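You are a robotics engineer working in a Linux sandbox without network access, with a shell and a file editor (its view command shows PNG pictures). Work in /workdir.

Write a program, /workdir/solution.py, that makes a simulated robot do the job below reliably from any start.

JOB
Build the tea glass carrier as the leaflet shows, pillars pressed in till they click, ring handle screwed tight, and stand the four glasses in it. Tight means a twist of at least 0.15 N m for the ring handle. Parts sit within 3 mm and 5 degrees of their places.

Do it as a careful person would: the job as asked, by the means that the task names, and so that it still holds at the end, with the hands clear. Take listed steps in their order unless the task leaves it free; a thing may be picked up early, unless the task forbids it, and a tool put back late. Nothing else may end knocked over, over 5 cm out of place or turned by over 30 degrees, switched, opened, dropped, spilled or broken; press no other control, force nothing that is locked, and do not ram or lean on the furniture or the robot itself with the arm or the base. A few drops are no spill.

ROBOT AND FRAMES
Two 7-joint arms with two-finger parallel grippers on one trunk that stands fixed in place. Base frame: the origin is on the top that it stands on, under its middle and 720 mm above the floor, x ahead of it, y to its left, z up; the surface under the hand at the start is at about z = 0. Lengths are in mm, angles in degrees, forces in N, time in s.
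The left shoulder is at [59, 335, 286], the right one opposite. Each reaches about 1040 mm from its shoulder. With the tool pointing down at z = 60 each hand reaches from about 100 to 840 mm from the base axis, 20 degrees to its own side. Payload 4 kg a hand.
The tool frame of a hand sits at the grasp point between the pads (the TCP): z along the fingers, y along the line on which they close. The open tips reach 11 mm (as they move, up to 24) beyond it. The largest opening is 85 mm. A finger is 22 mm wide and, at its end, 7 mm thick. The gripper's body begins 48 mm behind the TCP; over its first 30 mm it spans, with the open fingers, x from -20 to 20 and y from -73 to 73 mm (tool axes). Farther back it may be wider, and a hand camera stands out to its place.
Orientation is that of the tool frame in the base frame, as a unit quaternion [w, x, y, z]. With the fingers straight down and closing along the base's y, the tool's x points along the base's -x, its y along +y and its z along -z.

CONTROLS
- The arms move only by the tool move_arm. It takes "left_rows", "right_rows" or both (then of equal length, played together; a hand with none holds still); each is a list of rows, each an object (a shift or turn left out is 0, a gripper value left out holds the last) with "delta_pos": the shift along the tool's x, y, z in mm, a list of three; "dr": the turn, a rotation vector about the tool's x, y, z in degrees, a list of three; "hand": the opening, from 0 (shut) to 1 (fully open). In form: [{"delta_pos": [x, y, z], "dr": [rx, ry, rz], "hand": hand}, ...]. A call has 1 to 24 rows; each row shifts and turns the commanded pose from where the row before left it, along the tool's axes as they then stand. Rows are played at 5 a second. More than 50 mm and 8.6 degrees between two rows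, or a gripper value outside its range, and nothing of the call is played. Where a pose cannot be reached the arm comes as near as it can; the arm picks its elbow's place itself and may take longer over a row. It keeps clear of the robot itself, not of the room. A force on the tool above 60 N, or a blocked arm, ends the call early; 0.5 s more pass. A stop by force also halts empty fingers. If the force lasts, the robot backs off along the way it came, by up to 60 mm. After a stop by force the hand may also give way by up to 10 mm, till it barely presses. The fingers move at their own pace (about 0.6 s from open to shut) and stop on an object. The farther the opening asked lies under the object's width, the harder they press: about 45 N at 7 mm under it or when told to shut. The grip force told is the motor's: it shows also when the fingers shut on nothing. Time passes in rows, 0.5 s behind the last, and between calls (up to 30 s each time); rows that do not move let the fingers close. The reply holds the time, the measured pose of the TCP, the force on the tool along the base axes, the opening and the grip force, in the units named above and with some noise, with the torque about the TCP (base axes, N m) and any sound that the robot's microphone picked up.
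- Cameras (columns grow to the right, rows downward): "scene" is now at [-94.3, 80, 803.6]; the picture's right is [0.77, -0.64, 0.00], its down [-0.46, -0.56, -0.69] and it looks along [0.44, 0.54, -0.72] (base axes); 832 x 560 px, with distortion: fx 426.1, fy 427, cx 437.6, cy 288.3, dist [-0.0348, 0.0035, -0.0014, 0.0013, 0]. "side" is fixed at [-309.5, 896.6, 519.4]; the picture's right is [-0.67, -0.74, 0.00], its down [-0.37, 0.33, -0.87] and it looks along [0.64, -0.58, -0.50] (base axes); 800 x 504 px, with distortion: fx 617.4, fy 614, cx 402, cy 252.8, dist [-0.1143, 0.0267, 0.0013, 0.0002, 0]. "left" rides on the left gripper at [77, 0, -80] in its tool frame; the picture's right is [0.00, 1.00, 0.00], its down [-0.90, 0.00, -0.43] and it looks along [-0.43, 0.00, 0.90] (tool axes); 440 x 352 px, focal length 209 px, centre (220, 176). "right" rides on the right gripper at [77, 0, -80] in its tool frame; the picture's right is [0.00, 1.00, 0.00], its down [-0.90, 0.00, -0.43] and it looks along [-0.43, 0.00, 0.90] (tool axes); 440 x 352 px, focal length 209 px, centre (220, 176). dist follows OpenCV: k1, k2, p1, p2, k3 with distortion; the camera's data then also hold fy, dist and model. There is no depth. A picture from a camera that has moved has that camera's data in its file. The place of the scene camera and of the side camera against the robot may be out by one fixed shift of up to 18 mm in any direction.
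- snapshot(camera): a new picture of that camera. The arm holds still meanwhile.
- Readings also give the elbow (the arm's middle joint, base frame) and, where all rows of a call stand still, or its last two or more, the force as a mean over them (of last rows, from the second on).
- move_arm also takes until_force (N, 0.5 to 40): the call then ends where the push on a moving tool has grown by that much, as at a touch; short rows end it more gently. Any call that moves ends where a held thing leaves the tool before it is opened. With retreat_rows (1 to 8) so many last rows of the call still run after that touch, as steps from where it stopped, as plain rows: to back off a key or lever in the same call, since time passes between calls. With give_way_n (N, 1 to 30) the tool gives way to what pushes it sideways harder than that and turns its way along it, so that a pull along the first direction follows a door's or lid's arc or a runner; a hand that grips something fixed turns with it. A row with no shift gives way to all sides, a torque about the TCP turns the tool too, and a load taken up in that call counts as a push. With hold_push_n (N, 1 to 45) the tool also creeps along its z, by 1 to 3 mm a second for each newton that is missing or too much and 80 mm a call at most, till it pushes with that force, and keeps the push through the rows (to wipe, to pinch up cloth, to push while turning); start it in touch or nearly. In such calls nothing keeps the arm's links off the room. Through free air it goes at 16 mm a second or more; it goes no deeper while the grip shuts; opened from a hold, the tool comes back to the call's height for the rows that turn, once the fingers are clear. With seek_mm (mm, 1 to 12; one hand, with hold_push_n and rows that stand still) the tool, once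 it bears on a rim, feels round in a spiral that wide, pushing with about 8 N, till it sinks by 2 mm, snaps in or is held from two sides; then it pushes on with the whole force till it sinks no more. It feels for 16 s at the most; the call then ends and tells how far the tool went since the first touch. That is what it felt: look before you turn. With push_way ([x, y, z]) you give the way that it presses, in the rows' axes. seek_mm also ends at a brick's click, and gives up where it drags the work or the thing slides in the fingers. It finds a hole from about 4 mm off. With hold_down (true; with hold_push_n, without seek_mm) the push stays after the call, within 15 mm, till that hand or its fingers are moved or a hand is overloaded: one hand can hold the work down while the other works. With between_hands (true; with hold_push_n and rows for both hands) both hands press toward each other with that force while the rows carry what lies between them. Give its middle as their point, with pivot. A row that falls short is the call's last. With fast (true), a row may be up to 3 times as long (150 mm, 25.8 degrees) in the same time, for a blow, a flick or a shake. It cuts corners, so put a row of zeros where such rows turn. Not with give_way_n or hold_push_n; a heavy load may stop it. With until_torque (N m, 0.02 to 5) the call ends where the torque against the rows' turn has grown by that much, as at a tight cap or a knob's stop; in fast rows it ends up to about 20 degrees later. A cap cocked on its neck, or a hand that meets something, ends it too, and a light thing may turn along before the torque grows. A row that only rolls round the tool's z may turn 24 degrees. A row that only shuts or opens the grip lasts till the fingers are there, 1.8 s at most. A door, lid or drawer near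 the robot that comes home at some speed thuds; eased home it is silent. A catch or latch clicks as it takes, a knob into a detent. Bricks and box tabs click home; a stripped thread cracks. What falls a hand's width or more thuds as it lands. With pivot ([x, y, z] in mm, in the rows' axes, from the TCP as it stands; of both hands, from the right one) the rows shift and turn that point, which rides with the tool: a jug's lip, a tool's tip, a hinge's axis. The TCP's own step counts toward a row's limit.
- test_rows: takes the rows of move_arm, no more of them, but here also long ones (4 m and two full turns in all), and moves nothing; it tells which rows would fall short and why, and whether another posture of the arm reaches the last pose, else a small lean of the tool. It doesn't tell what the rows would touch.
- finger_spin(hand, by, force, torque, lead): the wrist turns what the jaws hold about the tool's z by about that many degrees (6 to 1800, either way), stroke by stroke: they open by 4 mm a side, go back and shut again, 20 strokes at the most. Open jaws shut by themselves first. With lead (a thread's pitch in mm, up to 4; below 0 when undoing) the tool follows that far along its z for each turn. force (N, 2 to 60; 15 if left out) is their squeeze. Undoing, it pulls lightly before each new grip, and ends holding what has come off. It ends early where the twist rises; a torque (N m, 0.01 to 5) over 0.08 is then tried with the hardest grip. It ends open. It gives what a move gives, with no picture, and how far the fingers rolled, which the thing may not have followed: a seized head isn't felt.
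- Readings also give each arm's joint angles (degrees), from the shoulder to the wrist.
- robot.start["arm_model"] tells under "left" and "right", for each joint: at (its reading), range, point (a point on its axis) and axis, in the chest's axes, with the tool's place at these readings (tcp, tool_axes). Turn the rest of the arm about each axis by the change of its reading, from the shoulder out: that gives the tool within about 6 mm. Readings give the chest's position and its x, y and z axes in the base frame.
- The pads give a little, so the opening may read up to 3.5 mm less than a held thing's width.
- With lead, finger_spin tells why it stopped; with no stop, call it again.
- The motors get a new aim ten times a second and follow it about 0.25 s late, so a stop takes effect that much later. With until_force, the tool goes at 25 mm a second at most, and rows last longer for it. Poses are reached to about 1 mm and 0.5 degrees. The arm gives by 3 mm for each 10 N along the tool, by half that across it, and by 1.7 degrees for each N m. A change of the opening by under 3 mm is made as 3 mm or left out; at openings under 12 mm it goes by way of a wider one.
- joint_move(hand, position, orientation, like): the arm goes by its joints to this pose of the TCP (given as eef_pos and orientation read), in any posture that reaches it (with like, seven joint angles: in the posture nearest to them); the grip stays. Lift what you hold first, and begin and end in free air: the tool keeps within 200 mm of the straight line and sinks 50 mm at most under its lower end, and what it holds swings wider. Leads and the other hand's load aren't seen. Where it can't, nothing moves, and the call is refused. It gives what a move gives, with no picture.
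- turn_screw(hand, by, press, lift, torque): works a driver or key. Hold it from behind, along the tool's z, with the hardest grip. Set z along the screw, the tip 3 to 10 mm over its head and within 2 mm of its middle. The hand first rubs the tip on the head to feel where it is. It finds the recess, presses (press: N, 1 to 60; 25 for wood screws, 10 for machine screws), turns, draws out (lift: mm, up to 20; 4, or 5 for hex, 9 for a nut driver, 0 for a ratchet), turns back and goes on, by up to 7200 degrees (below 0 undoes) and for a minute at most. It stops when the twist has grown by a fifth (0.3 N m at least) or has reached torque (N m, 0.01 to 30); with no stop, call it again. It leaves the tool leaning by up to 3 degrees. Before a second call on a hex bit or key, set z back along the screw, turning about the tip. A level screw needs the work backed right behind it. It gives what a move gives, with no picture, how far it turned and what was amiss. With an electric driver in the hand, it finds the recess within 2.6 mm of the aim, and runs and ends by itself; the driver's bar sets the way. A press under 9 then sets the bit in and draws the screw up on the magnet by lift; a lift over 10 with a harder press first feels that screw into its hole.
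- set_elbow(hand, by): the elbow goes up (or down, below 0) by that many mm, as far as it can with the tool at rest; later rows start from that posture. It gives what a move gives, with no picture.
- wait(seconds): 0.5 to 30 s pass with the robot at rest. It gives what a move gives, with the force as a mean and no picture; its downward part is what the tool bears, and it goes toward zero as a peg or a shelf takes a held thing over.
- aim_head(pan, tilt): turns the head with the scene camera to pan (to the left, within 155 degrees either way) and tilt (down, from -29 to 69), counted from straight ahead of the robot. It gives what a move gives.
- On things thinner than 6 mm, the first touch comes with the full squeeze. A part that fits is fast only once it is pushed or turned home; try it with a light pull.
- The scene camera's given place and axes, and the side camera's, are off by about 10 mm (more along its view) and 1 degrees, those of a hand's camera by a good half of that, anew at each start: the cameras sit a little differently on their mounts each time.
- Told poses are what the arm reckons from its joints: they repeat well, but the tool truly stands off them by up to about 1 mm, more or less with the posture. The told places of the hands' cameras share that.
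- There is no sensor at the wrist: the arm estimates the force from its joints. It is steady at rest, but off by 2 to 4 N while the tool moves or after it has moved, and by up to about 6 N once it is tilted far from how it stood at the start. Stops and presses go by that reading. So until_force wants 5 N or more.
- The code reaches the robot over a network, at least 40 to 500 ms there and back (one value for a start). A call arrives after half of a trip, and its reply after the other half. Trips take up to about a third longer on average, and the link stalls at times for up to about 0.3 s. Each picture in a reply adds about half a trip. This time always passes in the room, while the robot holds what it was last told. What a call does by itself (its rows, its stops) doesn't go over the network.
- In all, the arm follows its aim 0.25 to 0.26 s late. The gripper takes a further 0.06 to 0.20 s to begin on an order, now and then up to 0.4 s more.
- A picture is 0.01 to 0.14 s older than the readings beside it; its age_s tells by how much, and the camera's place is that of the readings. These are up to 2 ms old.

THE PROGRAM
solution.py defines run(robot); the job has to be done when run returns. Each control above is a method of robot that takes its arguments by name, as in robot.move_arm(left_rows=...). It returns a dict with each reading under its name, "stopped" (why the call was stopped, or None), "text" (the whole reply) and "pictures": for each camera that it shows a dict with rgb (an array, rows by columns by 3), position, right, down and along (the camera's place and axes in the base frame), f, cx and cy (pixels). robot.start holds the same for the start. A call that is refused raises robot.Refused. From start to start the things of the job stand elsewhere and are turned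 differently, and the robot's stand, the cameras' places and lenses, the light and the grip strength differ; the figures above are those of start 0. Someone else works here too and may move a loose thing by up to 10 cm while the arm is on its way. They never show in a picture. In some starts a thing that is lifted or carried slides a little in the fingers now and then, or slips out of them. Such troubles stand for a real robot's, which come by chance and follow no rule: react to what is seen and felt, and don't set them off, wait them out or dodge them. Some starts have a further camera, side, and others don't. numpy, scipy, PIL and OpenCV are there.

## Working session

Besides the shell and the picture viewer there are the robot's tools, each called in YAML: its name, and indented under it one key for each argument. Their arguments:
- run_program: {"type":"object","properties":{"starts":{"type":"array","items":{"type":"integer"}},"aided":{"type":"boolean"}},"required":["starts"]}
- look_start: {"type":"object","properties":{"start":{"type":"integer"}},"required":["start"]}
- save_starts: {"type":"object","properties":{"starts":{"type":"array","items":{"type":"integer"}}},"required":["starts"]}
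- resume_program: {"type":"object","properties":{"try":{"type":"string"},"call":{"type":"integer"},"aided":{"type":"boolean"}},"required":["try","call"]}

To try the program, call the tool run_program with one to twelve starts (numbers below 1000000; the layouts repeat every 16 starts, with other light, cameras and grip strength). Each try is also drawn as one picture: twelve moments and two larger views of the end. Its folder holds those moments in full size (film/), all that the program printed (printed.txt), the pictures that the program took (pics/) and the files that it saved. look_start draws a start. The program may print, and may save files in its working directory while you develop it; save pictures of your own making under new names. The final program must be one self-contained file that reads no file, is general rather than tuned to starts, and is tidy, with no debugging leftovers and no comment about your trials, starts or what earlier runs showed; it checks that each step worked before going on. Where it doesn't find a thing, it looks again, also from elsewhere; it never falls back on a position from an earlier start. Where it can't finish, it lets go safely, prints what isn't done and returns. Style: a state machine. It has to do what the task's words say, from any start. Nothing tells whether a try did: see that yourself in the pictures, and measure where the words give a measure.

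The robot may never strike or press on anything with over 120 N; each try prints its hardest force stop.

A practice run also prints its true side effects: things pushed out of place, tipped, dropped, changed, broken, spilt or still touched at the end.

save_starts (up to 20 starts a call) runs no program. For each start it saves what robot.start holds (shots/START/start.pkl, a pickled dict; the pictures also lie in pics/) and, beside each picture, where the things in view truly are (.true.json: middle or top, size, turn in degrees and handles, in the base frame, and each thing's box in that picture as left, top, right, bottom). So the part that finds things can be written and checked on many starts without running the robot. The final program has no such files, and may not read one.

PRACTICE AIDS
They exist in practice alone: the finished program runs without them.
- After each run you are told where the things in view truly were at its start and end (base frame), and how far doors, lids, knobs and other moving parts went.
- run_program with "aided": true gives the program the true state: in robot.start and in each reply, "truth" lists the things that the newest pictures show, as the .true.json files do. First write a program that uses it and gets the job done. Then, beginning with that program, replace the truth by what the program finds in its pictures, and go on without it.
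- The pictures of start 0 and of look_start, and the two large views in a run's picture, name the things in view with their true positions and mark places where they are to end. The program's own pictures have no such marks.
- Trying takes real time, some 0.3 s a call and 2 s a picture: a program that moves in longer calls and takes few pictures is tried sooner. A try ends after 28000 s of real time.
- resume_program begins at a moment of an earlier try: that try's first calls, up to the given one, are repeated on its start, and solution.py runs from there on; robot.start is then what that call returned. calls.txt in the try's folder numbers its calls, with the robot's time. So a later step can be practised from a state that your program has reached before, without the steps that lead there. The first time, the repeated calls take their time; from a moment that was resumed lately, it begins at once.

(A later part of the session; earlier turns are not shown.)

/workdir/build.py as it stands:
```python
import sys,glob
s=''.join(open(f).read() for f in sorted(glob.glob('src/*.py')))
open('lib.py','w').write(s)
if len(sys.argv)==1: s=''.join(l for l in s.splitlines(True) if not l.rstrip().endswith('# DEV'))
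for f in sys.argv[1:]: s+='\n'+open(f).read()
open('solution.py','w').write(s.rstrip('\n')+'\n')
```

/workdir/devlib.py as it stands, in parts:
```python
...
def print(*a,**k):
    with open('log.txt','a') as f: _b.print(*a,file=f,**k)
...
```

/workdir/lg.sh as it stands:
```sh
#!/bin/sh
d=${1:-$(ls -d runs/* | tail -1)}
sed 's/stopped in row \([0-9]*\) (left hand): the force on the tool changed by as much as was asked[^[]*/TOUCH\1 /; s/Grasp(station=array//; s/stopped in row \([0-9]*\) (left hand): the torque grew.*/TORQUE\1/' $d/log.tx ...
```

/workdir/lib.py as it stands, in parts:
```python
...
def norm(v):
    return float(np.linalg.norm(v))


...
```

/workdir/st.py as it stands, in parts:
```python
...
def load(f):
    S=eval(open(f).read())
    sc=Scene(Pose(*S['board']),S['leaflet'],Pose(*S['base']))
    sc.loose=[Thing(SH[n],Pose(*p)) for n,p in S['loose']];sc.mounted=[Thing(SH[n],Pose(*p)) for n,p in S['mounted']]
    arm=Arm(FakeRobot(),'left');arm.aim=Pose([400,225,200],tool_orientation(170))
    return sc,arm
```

```bash
cd /workdir && grep -a -E "Setback|HEARD|UNW|DROPPED|Not done|is built|FAULT|BUG|^pressed" runs/026*/log.txt | cut -c1-170; ./lg.sh runs/026_start96 | head -170
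```

```text
runs/026_start96/log.txt:FAULT base [459.05 397.03  29.06]
runs/026_start96/log.txt:Setback: the carrier is not where it was.
runs/026_start96/log.txt:pressed 5.2 -16.780722129998978
runs/026_start96/log.txt:Setback: the pillar does not show in its place.
runs/026_start96/log.txt:FAULT no press
runs/026_start96/log.txt:pressed 6.0 -6.914630228837467
runs/026_start96/log.txt:FAULT no press
runs/026_start96/log.txt:pressed 6.0 0.5213340446350259
runs/026_start96/log.txt:Setback: the pillar is not where it was.
runs/026_start96/log.txt:UNWIND [117.9 -34.8 127.1  83.6  28.3  75.2  36.9]
runs/026_start96/log.txt:UNWOUND [ 2.2 -0.3 19.7 88.1  0.4 92.1  1. ] [361.7 425.6 408.7]
runs/026_start96/log.txt:Setback: the pillar is not where it was.
runs/026_start96/log.txt:Setback: the hand finds no way to the pillar.
runs/026_start96/log.txt:UNWIND [ 76.8 -46.5 130.2  81.9   3.7  85.3  86.9]
runs/026_start96/log.txt:UNWOUND [-2.6  0.  15.7 87.9 -0.2 92.3  1.5] [361.6 426.2 408.8]
runs/026_start96/log.txt:Setback: the hand finds no way to the pillar.
runs/026_start96/log.txt:Setback: the hand finds no way to the pillar.
runs/026_start96/log.txt:Setback: the hand finds no way to the pillar.
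runs/026_start96/log.txt:UNWIND [  79.2  -32.3  140.3   90.3   11.1   87.8 -151.4]
runs/026_start96/log.txt:UNWOUND [ 0.  -0.2 18.1 88.  -0.1 92.1  1.3] [362.1 426.4 409. ]
runs/026_start96/log.txt:Setback: the hand finds no way to the pillar.
runs/026_start96/log.txt:UNWIND [-107.5   17.3 -133.9  127.8   13.8   65.4   86.1]
runs/026_start96/log.txt:UNWOUND [-33.8   0.9 -16.4  87.    0.4  92.3   0.6] [361.5 425.5 409.2]
runs/026_start96/log.txt:Setback: the pillar is not where it was.
runs/026_start96/log.txt:UNWIND [100.7 -23.4 134.2 116.9 -23.6  54.9  80.4]
runs/026_start96/log.txt:UNWOUND [17.5 -0.7 35.4 88.4  0.1 92.3  1.1] [361.4 425.7 409. ]
runs/026_start96/log.txt:UNWIND [ 88.8 -16.1 131.4 111.9  -2.8  43.  -42.7]
runs/026_start96/log.txt:UNWOUND [ 1.5 -0.3 19.4 88.   0.1 92.1  1.1] [361.7 425.8 409.2]
runs/026_start96/log.txt:Setback: the pillar is not where it was.
runs/026_start96/log.txt:Setback: the hand finds no way to the pillar.
runs/026_start96/log.txt:Not done: 1 x pillar, 1 x plate, 1 x sleeve, 1 x ring handle, 4 x glass.
runs/026_start97/log.txt:FAULT no press
runs/026_start97/log.txt:pressed 6.0 0.047265544539428106
runs/026_start97/log.txt:FAULT base [377.46 178.98  29.05]
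runs/026_start97/log.txt:Setback: the carrier is not where it was.
runs/026_start97/log.txt:FAULT no press
runs/026_start97/log.txt:pressed 6.0 0.09334150368114535
runs/026_start97/log.txt:FAULT base [436.87 247.02  29.01]
runs/026_start97/log.txt:Setback: the carrier is not where it was.
runs/026_start97/log.txt:UNWIND [143.3 -39.3 117.6  98.1  27.4  67.8 -77.6]
runs/026_start97/log.txt:UNWOUND [27.3  0.5  8.4 87.3  0.  92.2  1.3] [362.1 224.8 409.4]
runs/026_start97/log.txt:FAULT base [448.8  177.79  29.1 ]
runs/026_start97/log.txt:Setback: the carrier is not where it was.
runs/026_start97/log.txt:The carrier is built and the four glasses stand in it.
runs/026_start98/log.txt:FAULT base [432.65 262.8   29.  ]
runs/026_start98/log.txt:Setback: the carrier is not where it was.
runs/026_start98/log.txt:FAULT no press
runs/026_start98/log.txt:pressed 6.1 -0.19736606422019065
runs/026_start98/log.txt:FAULT no press
runs/026_start98/log.txt:pressed 5.7 -0.08928562026582654
runs/026_start98/log.txt:FAULT base [388.79 206.28  29.01]
runs/026_start98/log.txt:Setback: the carrier is not where it was.
runs/026_start98/log.txt:FAULT base [395.42 264.01  29.08]
runs/026_start98/log.txt:Setback: the carrier is not where it was.
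runs/026_start98/log.txt:The carrier is built and the four glasses stand in it.
runs/026_start99/log.txt:FAULT base [445.9  120.44  29.03]
runs/026_start99/log.txt:Setback: the carrier is not where it was.
runs/026_start99/log.txt:FAULT no press
runs/026_start99/log.txt:pressed 6.0 0.06529486050069977
runs/026_start99/log.txt:FAULT no press
runs/026_start99/log.txt:pressed 6.0 -0.001932410363423287
runs/026_start99/log.txt:FAULT base [444.49 153.02  29.06]
runs/026_start99/log.txt:Setback: the carrier is not where it was.
runs/026_start99/log.txt:Setback: the glass is not where it was.
runs/026_start99/log.txt:FAULT base [388.89 178.09  29.12]
runs/026_start99/log.txt:Setback: the carrier is not where it was.
runs/026_start99/log.txt:UNWIND [-125.7  -35.1 -125.6   88.8  -28.2   81.    10.7]
runs/026_start99/log.txt:UNWOUND [ -95.2  -12.4 -103.4   82.5  -12.2   94.5   18.3] [363.8 174.  409.2]
runs/026_start99/log.txt:UNWIND [-147.3  -32.3 -140.3   90.4  -25.5   75.4  -18. ]
runs/026_start99/log.txt:UNWOUND [ 10.1   4.4 -18.4  83.6   1.3  92.1  -0.6] [364.4 174.1 408.8]
runs/026_start99/log.txt:The carrier is built and the four glasses stand in it.
{'rng': Generator(PCG64) at 0x7F9BFE967AE0, 'press': [0, 0, 1, 1], 'base': [0, 5, 8]}
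== make_room 0.0
== find_board 0.0
calibrated 0.9557048678398132 [428.84 425.39  29.06] 0.9802631578947368 [ 5.33 -5.83 -5.1 ]
board [342.09 425.25   9.  ] -0.09828122255377149 0.875 225.0
== survey 30.9
seated? pillar 5 [ 1.38 -0.02  1.91] tilt 1.1 score 0.00
seated? pillar 5 [-0.89  1.56  1.41] tilt 1.5 score 0.00
seated? pillar 5 [-2.19 -0.42  2.76] tilt 0.7 score 0.00
seated? pillar 5 [-0.98 -1.37  2.56] tilt 1.4 score 0.01
plate [248.58 425.81  25.4 ] 0.2 0.98 [248.58 425.81  25.  ]
   plate [248.58 425.81  25.  ] 0 1.0
   pillar [271.25 307.21  40.5 ] 0 0.6
   pillar [271.31 252.54  40.5 ] 0 0.53
   pillar [216.12 306.94  40.5 ] 0 0.51
   sleeve [503.95 251.85  34.01] 0 0.62
   ring handle [396.73 287.87  18.14] 104 0.56
   glass [383.84 581.39  51.5 ] 0 0.66
   glass [309.11 606.19  51.51] 0 0.59
   glass [551.23 561.22  44.8 ] 42 0.49
   glass [107.08 594.7   25.34] 85 0.46
   pillar [216.84 252.39  40.5 ] 0 0.7
MOUNT cost 2.255929361355577
== fetch 118.2
refit pillar [216.3  252.67  40.5 ] d [-0.54  0.28  0.  ] tilt 0.0 sup 0.90 n 29 score 0.75
      v20 true-est [ 0.7 -0.7  0.5] tilt 0/0.0
MOUNT cost 2.233843637325329
plan MOUNT ([ 0.,  0., 12.]), width=14, depth=10.5, yaw=150, lean=-20, bank=0, play=26)
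refit pillar [216.81 252.54  40.5 ] d [ 0.51 -0.13 -0.  ] tilt 0.0 sup 0.76 n 82 score 0.60
      v21 true-est [ 0.2 -0.5  0.5] tilt 0/0.0
refit pillar [217.04 252.44  40.49] d [ 0.23 -0.1  -0.01] tilt 0.0 sup 0.69 n 143 score 0.43
      v22 true-est [-0.  -0.4  0.5] tilt 0/0.0
gripped 14.0 44.3 [-0.2  1.1  2.5] [-0.49  0.65 -0.15]
== mount 142.9
FAULT base [459.05 397.03  29.06]
goal (array([469.14, 460.23,  48.56]), 51)
held pillar [ 4.64  0.02 24.9 ] firm 0.39 slid 0.34 swung 0.28 moved 0.05 14.0
      v23 true-est [-0.3 -0.1  0.1] tilt 1/0.2 moved 0.1
base [460.58 397.24  29.06] -10.53 sup 0.11 n 140
Setback: the carrier is not where it was.
== recover 148.0
held pillar [ 4.76  0.01 24.96] firm 0.43 slid 0.36 swung 0.32 moved 0.09 14.0
      v24 true-est [ 0.4  0.2 -0.2] tilt 1/0.2 moved 0.1
base [458.31 395.35  29.06] -6.87 sup 0.12 n 152
base [483.85 464.74  29.  ] 0.91 sup 0.97 n 152
goal (array([482.84, 528.73,  48.5 ]), 61)
== mount 151.6
goal (array([482.84, 528.73,  48.5 ]), 61)
held pillar [ 4.68 -0.06 24.94] firm 0.58 slid 0.55 swung 0.48 moved 0.26 14.0
      v25 true-est [ 0.5 -0.1 -0.5] tilt 1/0.2 moved 0.1
base [483.96 465.62  28.99] 1.20 sup 0.90 n 143
held pillar [ 4.53 -0.07 24.88] firm 0.55 slid 0.44 swung 0.44 moved 0.17 14.0
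      v26 true-est [0.8 0.6 0. ] tilt 1/0.3 moved 0.2
base [484.05 465.87  28.98] 1.22 sup 0.75 n 259
lower [-0.49 -0.64  0.37] [-1.   1.1  3.7] TOUCH4 []
press [486.4 530.9  72.4] [-2.2 -0.5 14.8] None [': snap']
== check 171.2
base [483.52 465.78  28.97] 1.27 sup 0.92 n 270
seated? pillar 2 [ 0.36 -0.07 -0.24] tilt 0.8 score 0.71
MOUNT cost 1.5561445894931902
== fetch 179.4
refit pillar [271.62 307.43  40.5 ] d [ 0.37  0.21 -0.  ] tilt 0.0 sup 1.00 n 33 score 0.75
      v29 true-est [ 0.4 -0.4  0.5] tilt 0/0.0
MOUNT cost 1.4590110090749318
plan MOUNT ([ 0.,  0., 12.]), width=14, depth=10.5, yaw=210, lean=-10, bank=0, play=26)
refit pillar [271.42 307.25  40.5 ] d [-0.2  -0.17  0.  ] tilt 0.0 sup 0.78 n 80 score 0.70
      v30 true-est [ 0.6 -0.3  0.5] tilt 0/0.0
refit pillar [271.   306.95  40.51] d [-0.43 -0.3   0.  ] tilt 0.0 sup 0.74 n 136 score 0.68
      v31 true-est [1.  0.  0.5] tilt 0/0.0
gripped 14.0 44.7 [0.  0.2 2.4] [ 0.4  -0.27  0.3 ]
== mount 197.5
goal (array([547.53, 467.2 ,  48.41]), 16)
held pillar [ 2.52 -0.14 31.76] firm 0.29 slid 0.49 swung 0.31 moved 0.19 13.6
      v32 true-est [0.9 1.1 4. ] tilt 0/0.9 moved 5.8
base [485.08 465.77  28.97] 1.44 sup 0.91 n 89
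held pillar [ 2.42 -0.21 31.73] firm 0.47 slid 0.40 swung 0.40 moved 0.16 13.6
      v33 true-est [1.4 1.2 3.2] tilt 1/0.2 moved 0.1
base [485.04 465.66  28.97] 1.34 sup 0.90 n 160
lower [ 0.82 -0.09 -0.1 ] [-0.5 -1.2  5.8] None []
press [552.5 469.   77.1] [-1.9 -1.2 15.6] None []
press [553.  469.3  76.9] [-3.5 -2.5 26. ] None []
== press 218.9
press [549.8 467.   88.2] [-0.3 -0.1  1.3] None []
press [549.  466.8  81.6] [-1.6  1.5  2.5] None []
press [549.3 467.1  78.1] [-0.4 -0.1  2.1] None []
pressed 5.2 -16.780722129998978
== check 235.2
base [483.93 465.75  28.97] 0.89 sup 1.00 n 130
seated? pillar 1 [-1.15 -0.37  0.8 ] tilt 1.1 score 0.00
Setback: the pillar does not show in its place.
== recover 238.2
== survey 243.8
board [342.11 425.59   9.  ] -0.033519697117337564 0.7916666666666666
base [483.12 465.01  28.97] 0.80 sup 1.00 n 142
base [483.42 465.65  28.96] 0.91 sup 0.98 n 568
seated? pillar 5 [ 1.45 -0.52  1.74] tilt 0.6 score -0.01
seated? pillar 5 [-1.85 -0.02  1.91] tilt 1.6 score 0.00
seated? pillar 5 [ 0.63 -1.53  2.21] tilt 1.1 score 0.00
plate [248.96 425.83  25.37] 0.1 0.97 [248.96 425.83  25.  ]
   plate [248.96 425.83  25.  ] 0 1.0
   pillar [272.05 252.63  40.5 ] 0 0.55
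   pillar [216.74 307.75  40.5 ] 0 0.55
   sleeve [504.71 252.36  34.  ] 0 0.68
   ring handle [397.23 288.1   18.49] 103 0.5
   glass [384.7  581.39  51.5 ] 0 0.69
   glass [308.05 606.71  51.5 ] 0 0.65
   glass [106.54 595.01  24.66] 84 0.51
   glass [552.97 562.97  43.23] 44 0.45
   pillar [565.06 437.95  13.86] 97 0.3
MOUNT cost 1.2855820380017278
== fetch 338.8
refit pillar [271.92 252.22  40.5 ] d [-0.12 -0.41 -0.  ] tilt 0.0 sup 0.90 n 21 score 0.76
      v53 true-est [ 0.1 -0.2  0.5] tilt 0/0.0
MOUNT cost 1.117677090077774
plan MOUNT ([ 0.,  0., 12.]), width=14, depth=10.5, yaw=30, lean=10, bank=0, play=26)
refit pillar [272.12 252.22  40.5 ] d [0.2 0.  0. ] tilt 0.0 sup 0.96 n 50 score 0.76
      v54 true-est [-0.1 -0.2  0.5] tilt 0/0.0
refit pillar [272.26 252.31  40.5 ] d [0.14 0.09 0.  ] tilt 0.0 sup 0.93 n 87 score 0.74
      v55 true-est [-0.3 -0.3  0.5] tilt 0/0.0
gripped 14.0 43.2 [-0.3  2.   2.2] [0.03 0.17 0.01]
== mount 373.3
goal (array([547.45, 466.65,  48.34]), 31)
held pillar [-2.07  0.02 25.79] firm 0.73 slid 0.63 swung 0.60 moved 0.31 14.0
      v56 true-est [ 0.3 -0.4 -0. ] tilt 0/0.2 moved 0.3
base [483.63 465.28  28.95] 0.79 sup 0.93 n 134
held pillar [-1.96 -0.01 25.81] firm 0.73 slid 0.63 swung 0.57 moved 0.33 14.0
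      v57 true-est [ 0.2  0.4 -0.1] tilt 0/0.3 moved 0.2
base [483.43 465.21  28.94] 0.75 sup 0.92 n 259
lower [ 0.41 -0.36 -1.18] [-1.5 -0.2  6. ] None []
FAULT no press
== press 391.1
press [548.8 466.4  91. ] [0. 0. 7.] None []
press [550.6 466.6  88.5] [ 0.2  1.7 11.9] None []
press [553.1 467.3  87.9] [ 5.4  3.3 17.3] None [': snap']
pressed 6.0 -6.914630228837467
== check 412.3
base [484.   465.39  28.94] 0.63 sup 0.96 n 257
seated? pillar 2 [ 0.29 -0.19 -0.17] tilt 1.5 score 0.45
MOUNT cost 2.213127250237192
== fetch 418.4
refit pillar [216.85 307.51  40.5 ] d [ 0.11 -0.24 -0.  ] tilt 0.0 sup 0.93 n 29 score 0.75
      v60 true-est [ 0.2 -0.5  0.5] tilt 0/0.0
MOUNT cost 2.2152113097152406
plan MOUNT ([ 0.,  0., 12.]), width=14, depth=10.5, yaw=165, lean=-20, bank=0, play=26)
refit pillar [216.97 307.15  40.5 ] d [ 0.12 -0.36 -0.  ] tilt 0.0 sup 0.79 n 78 score 0.65
      v61 true-est [ 0.  -0.1  0.5] tilt 0/0.0
refit pillar [216.9  307.14  40.49] d [-0.07 -0.01 -0.01] tilt 0.0 sup 0.71 n 139 score 0.44
      v62 true-est [ 0.1 -0.1  0.5] tilt 0/0.0
gripped 14.0 45.1 [-0.6  1.  -0.2] [ 0.77 -0.6   0.35]
== mount 441.6
goal (array([420.05, 464.68,  48.57]), 136)
elbow 76 650.8 [-0.18  0.55 -0.89] [-11.3  29.3  36.6 116.3 -46.2  55.8 -43.4]
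held pillar [ 3.66 -0.01 25.92] firm 0.62 slid 0.54 swung 0.51 moved 0.24 14.0
      v63 true-est [-0.8 -0.3  0.4] tilt 0/0.1 moved 0.2
base [483.8  465.15  28.93] 0.80 sup 0.77 n 109
held pillar [ 3.57 -0.03 25.91] firm 0.61 slid 0.52 swung 0.49 moved 0.24 14.0
      v64 true-est [-0.   0.7  0.5] tilt 0/0.3 moved 0.1
base [483.73 465.31  28.92] 0.95 sup 0.67 n 191
lower [ 0.66 -0.28  1.48] [-2.3 -1.4  2.3] TOUCH4 []
FAULT no press
== press 464.0
press [420.6 464.5  95.6] [-0.9 -0.7 21.4] None [': snap']
pressed 6.0 0.5213340446350259
== check 477.1
base [483.38 465.24  28.91] 0.61 sup 0.99 n 115
seated? pillar 1 [ 0.91 -0.28 -0.07] tilt 0.7 score 0.78
== fetch 479.2
refit pillar [565.86 438.52   7.97] d [ 0.8   0.57 -5.89] tilt 95.4 sup 0.36 n 208 score 0.08
      v68 true-est [ 0.9  0.1 -6.9] tilt 90/96.9
Setback: the pillar is not where it was.
```

View /workdir/runs/026_start96/film.png

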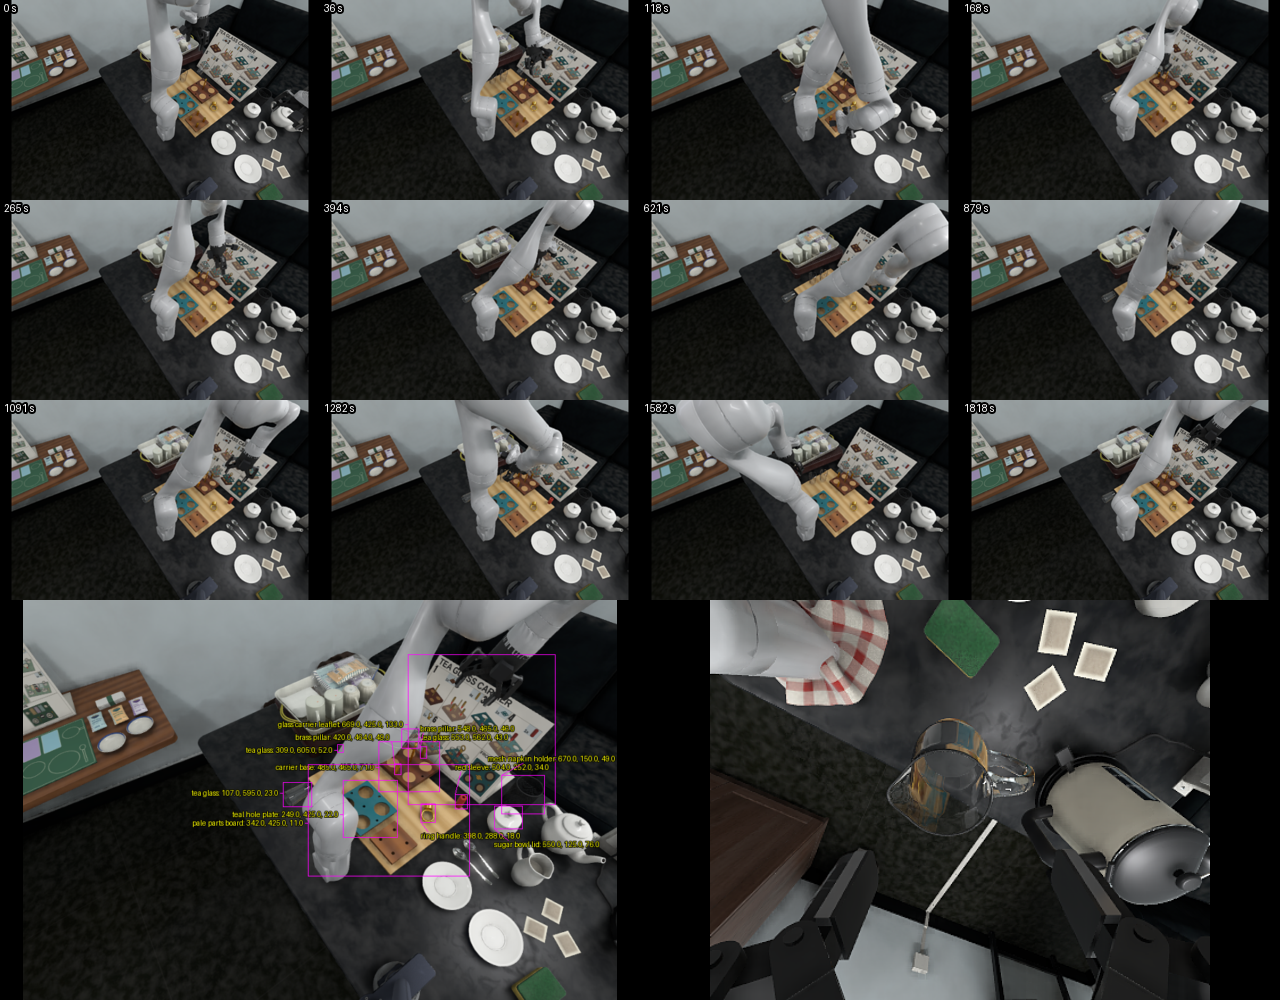

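```bash
cd /workdir && cat moved.py; python3 moved.py 026 | head -40; python3 - <<'EOF'
import pickle,glob,numpy as np
for f in sorted(glob.glob('runs/026_start96/view*.pkl'))[:36]:
    d=pickle.load(open(f,'rb'))
    for t in d['truth'] or []:
        if t['name']=='carrier base': print(f[-7:-4],d['t'],np.round(t['centre'],1),t.get('tilt'),np.round(d['tool'][0]))
EOF
```

```text
import pickle,glob,sys,numpy as np
from lib import *
np.set_printoptions(precision=0,suppress=True,linewidth=200)
KIT=('tea glass','brass pillar','ring handle','red sleeve','teal hole plate','paper napkin')
for r in sorted(glob.glob('runs/'+sys.argv[1]+'*')):
    known=[];prev=None
    for f in sorted(glob.glob(r+'/view*.pkl')):
        d=pickle.load(open(f,'rb'))
        for t in d['truth'] or []:
            if t['name'] in KIT: continue
            c=np.array(t['centre'],float)
            m=[k for k in known if k[0]==t['name'] and norm(k[1]-c)<32]
            if not m: known.append([t['name'],c,f[-7:-4],d['t']]);continue
            k=m[0]
            if norm(k[1]-c)>(4.5 if t['name'] in('carrier base','pale parts board') else 1.8):
                print(r[-7:],t['name'],c-k[1],'between v',k[2],k[3],'and v',f[-7:-4],d['t']);k[1]=c
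            k[2],k[3]=f[-7:-4],d['t']
start96 glass carrier leaflet [4. 0. 0.] between v 057 380.7 and v 058 415.6
start97 carrier base [ 2. -5.  0.] between v 082 637.5 and v 083 655.2
000 9.6 [429. 425.  73.] 0 [420. 289. 400.]
001 16.0 [429. 425.  73.] 0 [422. 428. 205.]
002 19.6 [429. 425.  73.] 0 [422. 428. 205.]
003 22.2 [429. 425.  73.] 0 [364. 413. 194.]
004 24.6 [429. 425.  73.] 0 [480. 443. 194.]
005 27.2 [429. 425.  73.] 0 [422. 429. 205.]
006 30.9 [429. 425.  73.] 0 [422. 428. 204.]
007 35.6 [429. 425.  73.] 0 [452. 385. 230.]
009 43.2 [429. 425.  73.] 0 [318. 250. 232.]
010 49.5 [429. 425.  73.] 0 [213. 401. 217.]
011 53.8 [429. 425.  73.] 0 [203. 558. 248.]
014 65.2 [429. 425.  73.] 0 [395. 610. 233.]
016 73.3 [429. 425.  73.] 0 [526. 521. 234.]
017 107.2 [429. 425.  73.] 0 [270. 242. 135.]
018 111.0 [429. 425.  73.] 0 [252. 319. 122.]
020 122.1 [429. 425.  73.] 0 [258. 216. 136.]
021 130.2 [429. 425.  73.] 0 [220. 250. 139.]
022 132.2 [429. 425.  73.] 0 [220. 250.  96.]
023 148.0 [485. 464.  71.] 1 [473. 462. 127.]
024 151.6 [485. 464.  71.] 1 [473. 462. 167.]
025 156.3 [485. 464.  71.] 1 [486. 531. 128.]
026 158.4 [485. 464.  71.] 1 [486. 532.  90.]
027 174.3 [485. 465.  71.] 1 [470. 522. 169.]
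028 179.4 [485. 465.  71.] 1 [472. 476. 155.]
029 182.8 [485. 465.  71.] 1 [323. 290. 137.]
030 189.3 [485. 465.  71.] 1 [274. 309. 139.]
031 191.3 [485. 465.  71.] 1 [274. 309.  96.]
032 202.5 [485. 465.  71.] 1 [549. 469. 129.]
033 204.4 [485. 465.  71.] 1 [552. 470.  98.]
034 238.2 [485. 465.  71.] 1 [536. 460. 168.]
035 247.1 [485. 465.  71.] 1 [422. 456. 399.]
```

```bash
cd /workdir && grep -a -c "not where it was" runs/01[0-9]_*/log.txt runs/02[0-5]_*/log.txt | grep -v ":0"; ./lg.sh runs/026_start96 | sed -n '170,260p'
```

```text
runs/010_start20/log.txt:1
runs/015_start32/log.txt:1
runs/015_start35/log.txt:1
runs/015_start42/log.txt:1
runs/015_start47/log.txt:1
runs/017_start59/log.txt:5
runs/017_start63/log.txt:1
runs/018_start65/log.txt:1
runs/018_start67/log.txt:1
runs/018_start79/log.txt:1
runs/023_start83/log.txt:6
runs/023_start84/log.txt:2
runs/023_start85/log.txt:9
runs/023_start86/log.txt:1
runs/023_start87/log.txt:1
runs/024_start85/log.txt:3
runs/024_start87/log.txt:1
runs/025_start89/log.txt:1
runs/025_start90/log.txt:1
runs/025_start95/log.txt:2
Setback: the pillar is not where it was.
== recover 490.3
== survey 495.9
board [341.77 425.93   9.  ] -0.10427102823984996 0.8
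base [483.25 465.01  28.91] 0.49 sup 1.00 n 122
base [483.77 465.27  28.9 ] 0.60 sup 0.98 n 488
seated? pillar 5 [ 0.02 -1.69  1.89] tilt 1.3 score 0.00
plate [248.87 425.7   25.61] 0.2 0.97 [248.87 425.7   25.  ]
UNWIND [117.9 -34.8 127.1  83.6  28.3  75.2  36.9]
UNWOUND [ 2.2 -0.3 19.7 88.1  0.4 92.1  1. ] [361.7 425.6 408.7]
elbow 79 610.3 [-0.49  0.    0.43] [  38.9   39.    32.5  119.3   46.6   19.3 -148.2]
   plate [248.87 425.7   25.  ] 0 1.0
   sleeve [504.26 252.34  34.  ] 0 0.66
   ring handle [397.21 287.98  18.31] 103 0.51
   glass [384.41 580.53  51.5 ] 0 0.68
   glass [309.13 605.53  51.5 ] 0 0.63
   glass [106.51 594.93  24.4 ] 84 0.5
   glass [554.28 562.85  43.1 ] 46 0.44
   pillar [565.88 438.47  12.03] 77 0.31
== fetch 608.9
refit pillar [566.4  438.52   7.  ] d [ 0.52  0.04 -5.03] tilt 86.1 sup 0.45 n 200 score 0.04
      v89 true-est [ 0.1 -0.5 -5. ] tilt 90/77.3
Setback: the pillar is not where it was.
== recover 633.3
== survey 638.9
board [341.97 426.     9.  ] -0.10532392863893597 0.8
base [483.43 465.22  28.9 ] 0.51 sup 1.00 n 122
base [483.71 465.18  28.89] 0.54 sup 0.98 n 485
seated? pillar 5 [ 0.48 -1.92  0.87] tilt 1.4 score 0.00
plate [248.76 425.95  25.46] 0.2 0.98 [248.76 425.95  25.  ]
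elbow 76 593.9 [-0.18  1.02  1.03] [   7.3   42.5   32.5   85.8  -25.2   59.3 -118.7]
   plate [248.76 425.95  25.  ] 0 1.0
   sleeve [504.28 252.13  34.  ] 0 0.7
   ring handle [396.89 287.88  17.82] 103 0.54
   glass [384.26 580.4   51.5 ] 0 0.7
   glass [309.41 606.75  51.51] 0 0.64
   glass [107.49 594.88  25.39] 84 0.48
   glass [554.45 563.08  43.2 ] 44 0.44
   pillar [566.33 437.01  11.29] 104 0.28
== fetch 750.2
refit pillar [565.73 438.96   6.06] d [-0.59  1.96 -5.23] tilt 84.6 sup 0.49 n 185 score 0.38
      v110 true-est [ 0.3 -1.  -1.3] tilt 90/84.6
MOUNT cost 100.0
LAY cost 100.0
MOUNT cost 100.0
LAY cost 100.0
Setback: the hand finds no way to the pillar.
== recover 777.7
== survey 784.0
board [341.84 425.91   9.  ] -0.08738313681370151 0.8166666666666667
base [483.61 465.03  28.89] 0.55 sup 1.00 n 122
base [483.55 465.29  28.88] 0.53 sup 0.98 n 488
seated? pillar 5 [-0.62 -1.57  1.51] tilt 1.3 score 0.00
UNWIND [ 76.8 -46.5 130.2  81.9   3.7  85.3  86.9]
UNWOUND [-2.6  0.  15.7 87.9 -0.2 92.3  1.5] [361.6 426.2 408.8]
plate [248.92 425.84  25.43] 0.2 0.98 [248.92 425.84  25.  ]
   plate [248.92 425.84  25.  ] 0 1.0
   sleeve [504.36 252.34  34.  ] 0 0.66
   ring handle [397.22 287.99  18.17] 103 0.48
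   glass [309.66 606.39  51.51] 0 0.64
   glass [384.02 580.24  51.5 ] 0 0.63
   glass [107.26 594.63  25.77] 84 0.5
   glass [555.01 563.08  42.93] 45 0.41
   pillar [566.46 439.37  11.43] 72 0.34
== fetch 889.2
refit pillar [566.98 439.92   9.17] d [ 0.52  0.54 -2.25] tilt 99.0 sup 0.44 n 197 score 0.37
      v131 true-est [-1.  -1.9 -3. ] tilt 90/99.0
MOUNT cost 100.0
LAY cost 100.0
MOUNT cost 100.0
LAY cost 100.0
Setback: the hand finds no way to the pillar.
== recover 911.9
== survey 918.1
board [342.02 425.91   9.  ] -0.11050435688938963 0.8
base [483.43 465.09  28.88] 0.52 sup 1.00 n 122
base [483.6  465.03  28.87] 0.46 sup 0.99 n 488
seated? pillar 5 [-1.78 -0.5   0.98] tilt 1.5 score 0.00
plate [248.78 425.68  25.89] 0.4 0.96 [248.78 425.68  25.  ]
   plate [248.78 425.68  25.  ] 0 1.0
   sleeve [504.33 252.29  34.  ] 0 0.6
   ring handle [396.98 287.9   17.7 ] 104 0.58
   glass [383.9  580.02  51.5 ] 0 0.67
   glass [309.27 606.24  51.5 ] 0 0.65
   glass [107.54 594.69  25.67] 83 0.52
   glass [554.19 562.63  43.87] 44 0.41
   pillar [564.91 441.01  10.08] 104 0.31
== fetch 1023.5
refit pillar [565.77 437.7    5.72] d [ 0.86 -3.31 -4.36] tilt 85.1 sup 0.48 n 198 score 0.23
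      v152 true-est [ 0.2  0.3 -1.2] tilt 90/85.1
MOUNT cost 100.0
```

```bash
cd /workdir && for r in 010_start20 015_start32 015_start35 015_start42 015_start47 017_start59 017_start63 018_start65 018_start67 018_start79 025_start89 025_start90 026_start99; do echo "$r: $(grep -a -B1 'not where it was' runs/$r/log.txt | grep -a -v '^--' | head -4 | cut -c1-70 | tr '\n' '|')"; done; cat > o31.py <<'EOF'
# things that changed place while the hand was empty and far from them
import pickle,glob,sys,numpy as np
np.set_printoptions(precision=0,suppress=True,linewidth=200)
for r in sorted(r for a in sys.argv[1:] for r in glob.glob('runs/'+a+'*')):
    last={}
    for f in sorted(glob.glob(r+'/view*.pkl')):
        d=pickle.load(open(f,'rb'))
        for t in d['truth'] or []:
            if t['name'] in('red sleeve','ring handle','teal hole plate','carrier base'):
                c=np.array(t['centre'],float);n=t['name']
                h=d.get('held')
                if n in last and np.linalg.norm(c-last[n][0])>12 and not last[n][2] and not (h and h[0].split()[-1] in n):
                    print(r[5:],n,last[n][0],'->',c,'views',last[n][1],f[-7:-4])
                last[n]=(c,f[-7:-4],bool(h and h[0].split()[-1] in n))
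EOF
python3 o31.py 015 016 017 018
```

```text
010_start20: base [427.95 223.25  29.03] 0.20 sup 0.42 n 152|Setback: the base is not where it was.|
015_start32:       v82 true-est [ 60.2 -16.2   0.5] tilt 0/0.0|Setback: the glass is not where it was.|
015_start35:       v88 true-est [  6.7 -29.9   0.5] tilt 0/0.0|Setback: the glass is not where it was.|
015_start42:       v80 true-est [ -1.3 -21.3   0.5] tilt 0/0.0|Setback: the glass is not where it was.|
015_start47:       v78 true-est [  0.8 -23.8   0.5] tilt 0/0.0|Setback: the glass is not where it was.|
017_start59: base [378.57 174.81  28.99] -0.00 sup 0.00 n 0|Setback: the carrier is not where it was.|base [378.57 174.81  28.99] -0.00 sup 0.00 n 0|Setback: the carrier is not where it was.|
017_start63:       v114 true-est [-155.7  209.5   29.5] tilt 0/0.0|Setback: the glass is not where it was.|
018_start65:       v79 true-est [-54.1 -23.9   0.5] tilt 0/0.0|Setback: the glass is not where it was.|
018_start67:       v94 true-est [ 46.  -42.3   0.5] tilt 0/0.0|Setback: the glass is not where it was.|
018_start79:       v88 true-est [-78.3  10.2   0.5] tilt 0/0.0|Setback: the glass is not where it was.|
025_start89:       v138 true-est [-61.8   6.2   0.5] tilt 0/0.0|Setback: the glass is not where it was.|
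025_start90:       v149 true-est [ -1.1 -12.1  -0.6] tilt 85/85.0|Setback: the glass is not where it was.|
026_start99: base [443.78 118.84  29.03] -2.41 sup 0.12 n 94|Setback: the carrier is not where it was.|base [443.47 150.09  77.06] 4.10 sup 0.10 n 132|Setback: the carrier is not where it was.|
017_start59 ring handle [455. -10.  17.] -> [456. -22.  14.] views 076 077
018_start64 ring handle [397. 287.  18.] -> [376. 284.  18.] views 057 058
018_start64 ring handle [440. 258.  39.] -> [415. 212.  15.] views 093 094
```

```bash
cd /workdir && python3 build.py && python3 -c "import solution" && grep -c DEV solution.py; awk 'length>120' solution.py; cp solution.py final_a.py; rm -rf src_v5; cp -r src src_v5
```

```text
0
```

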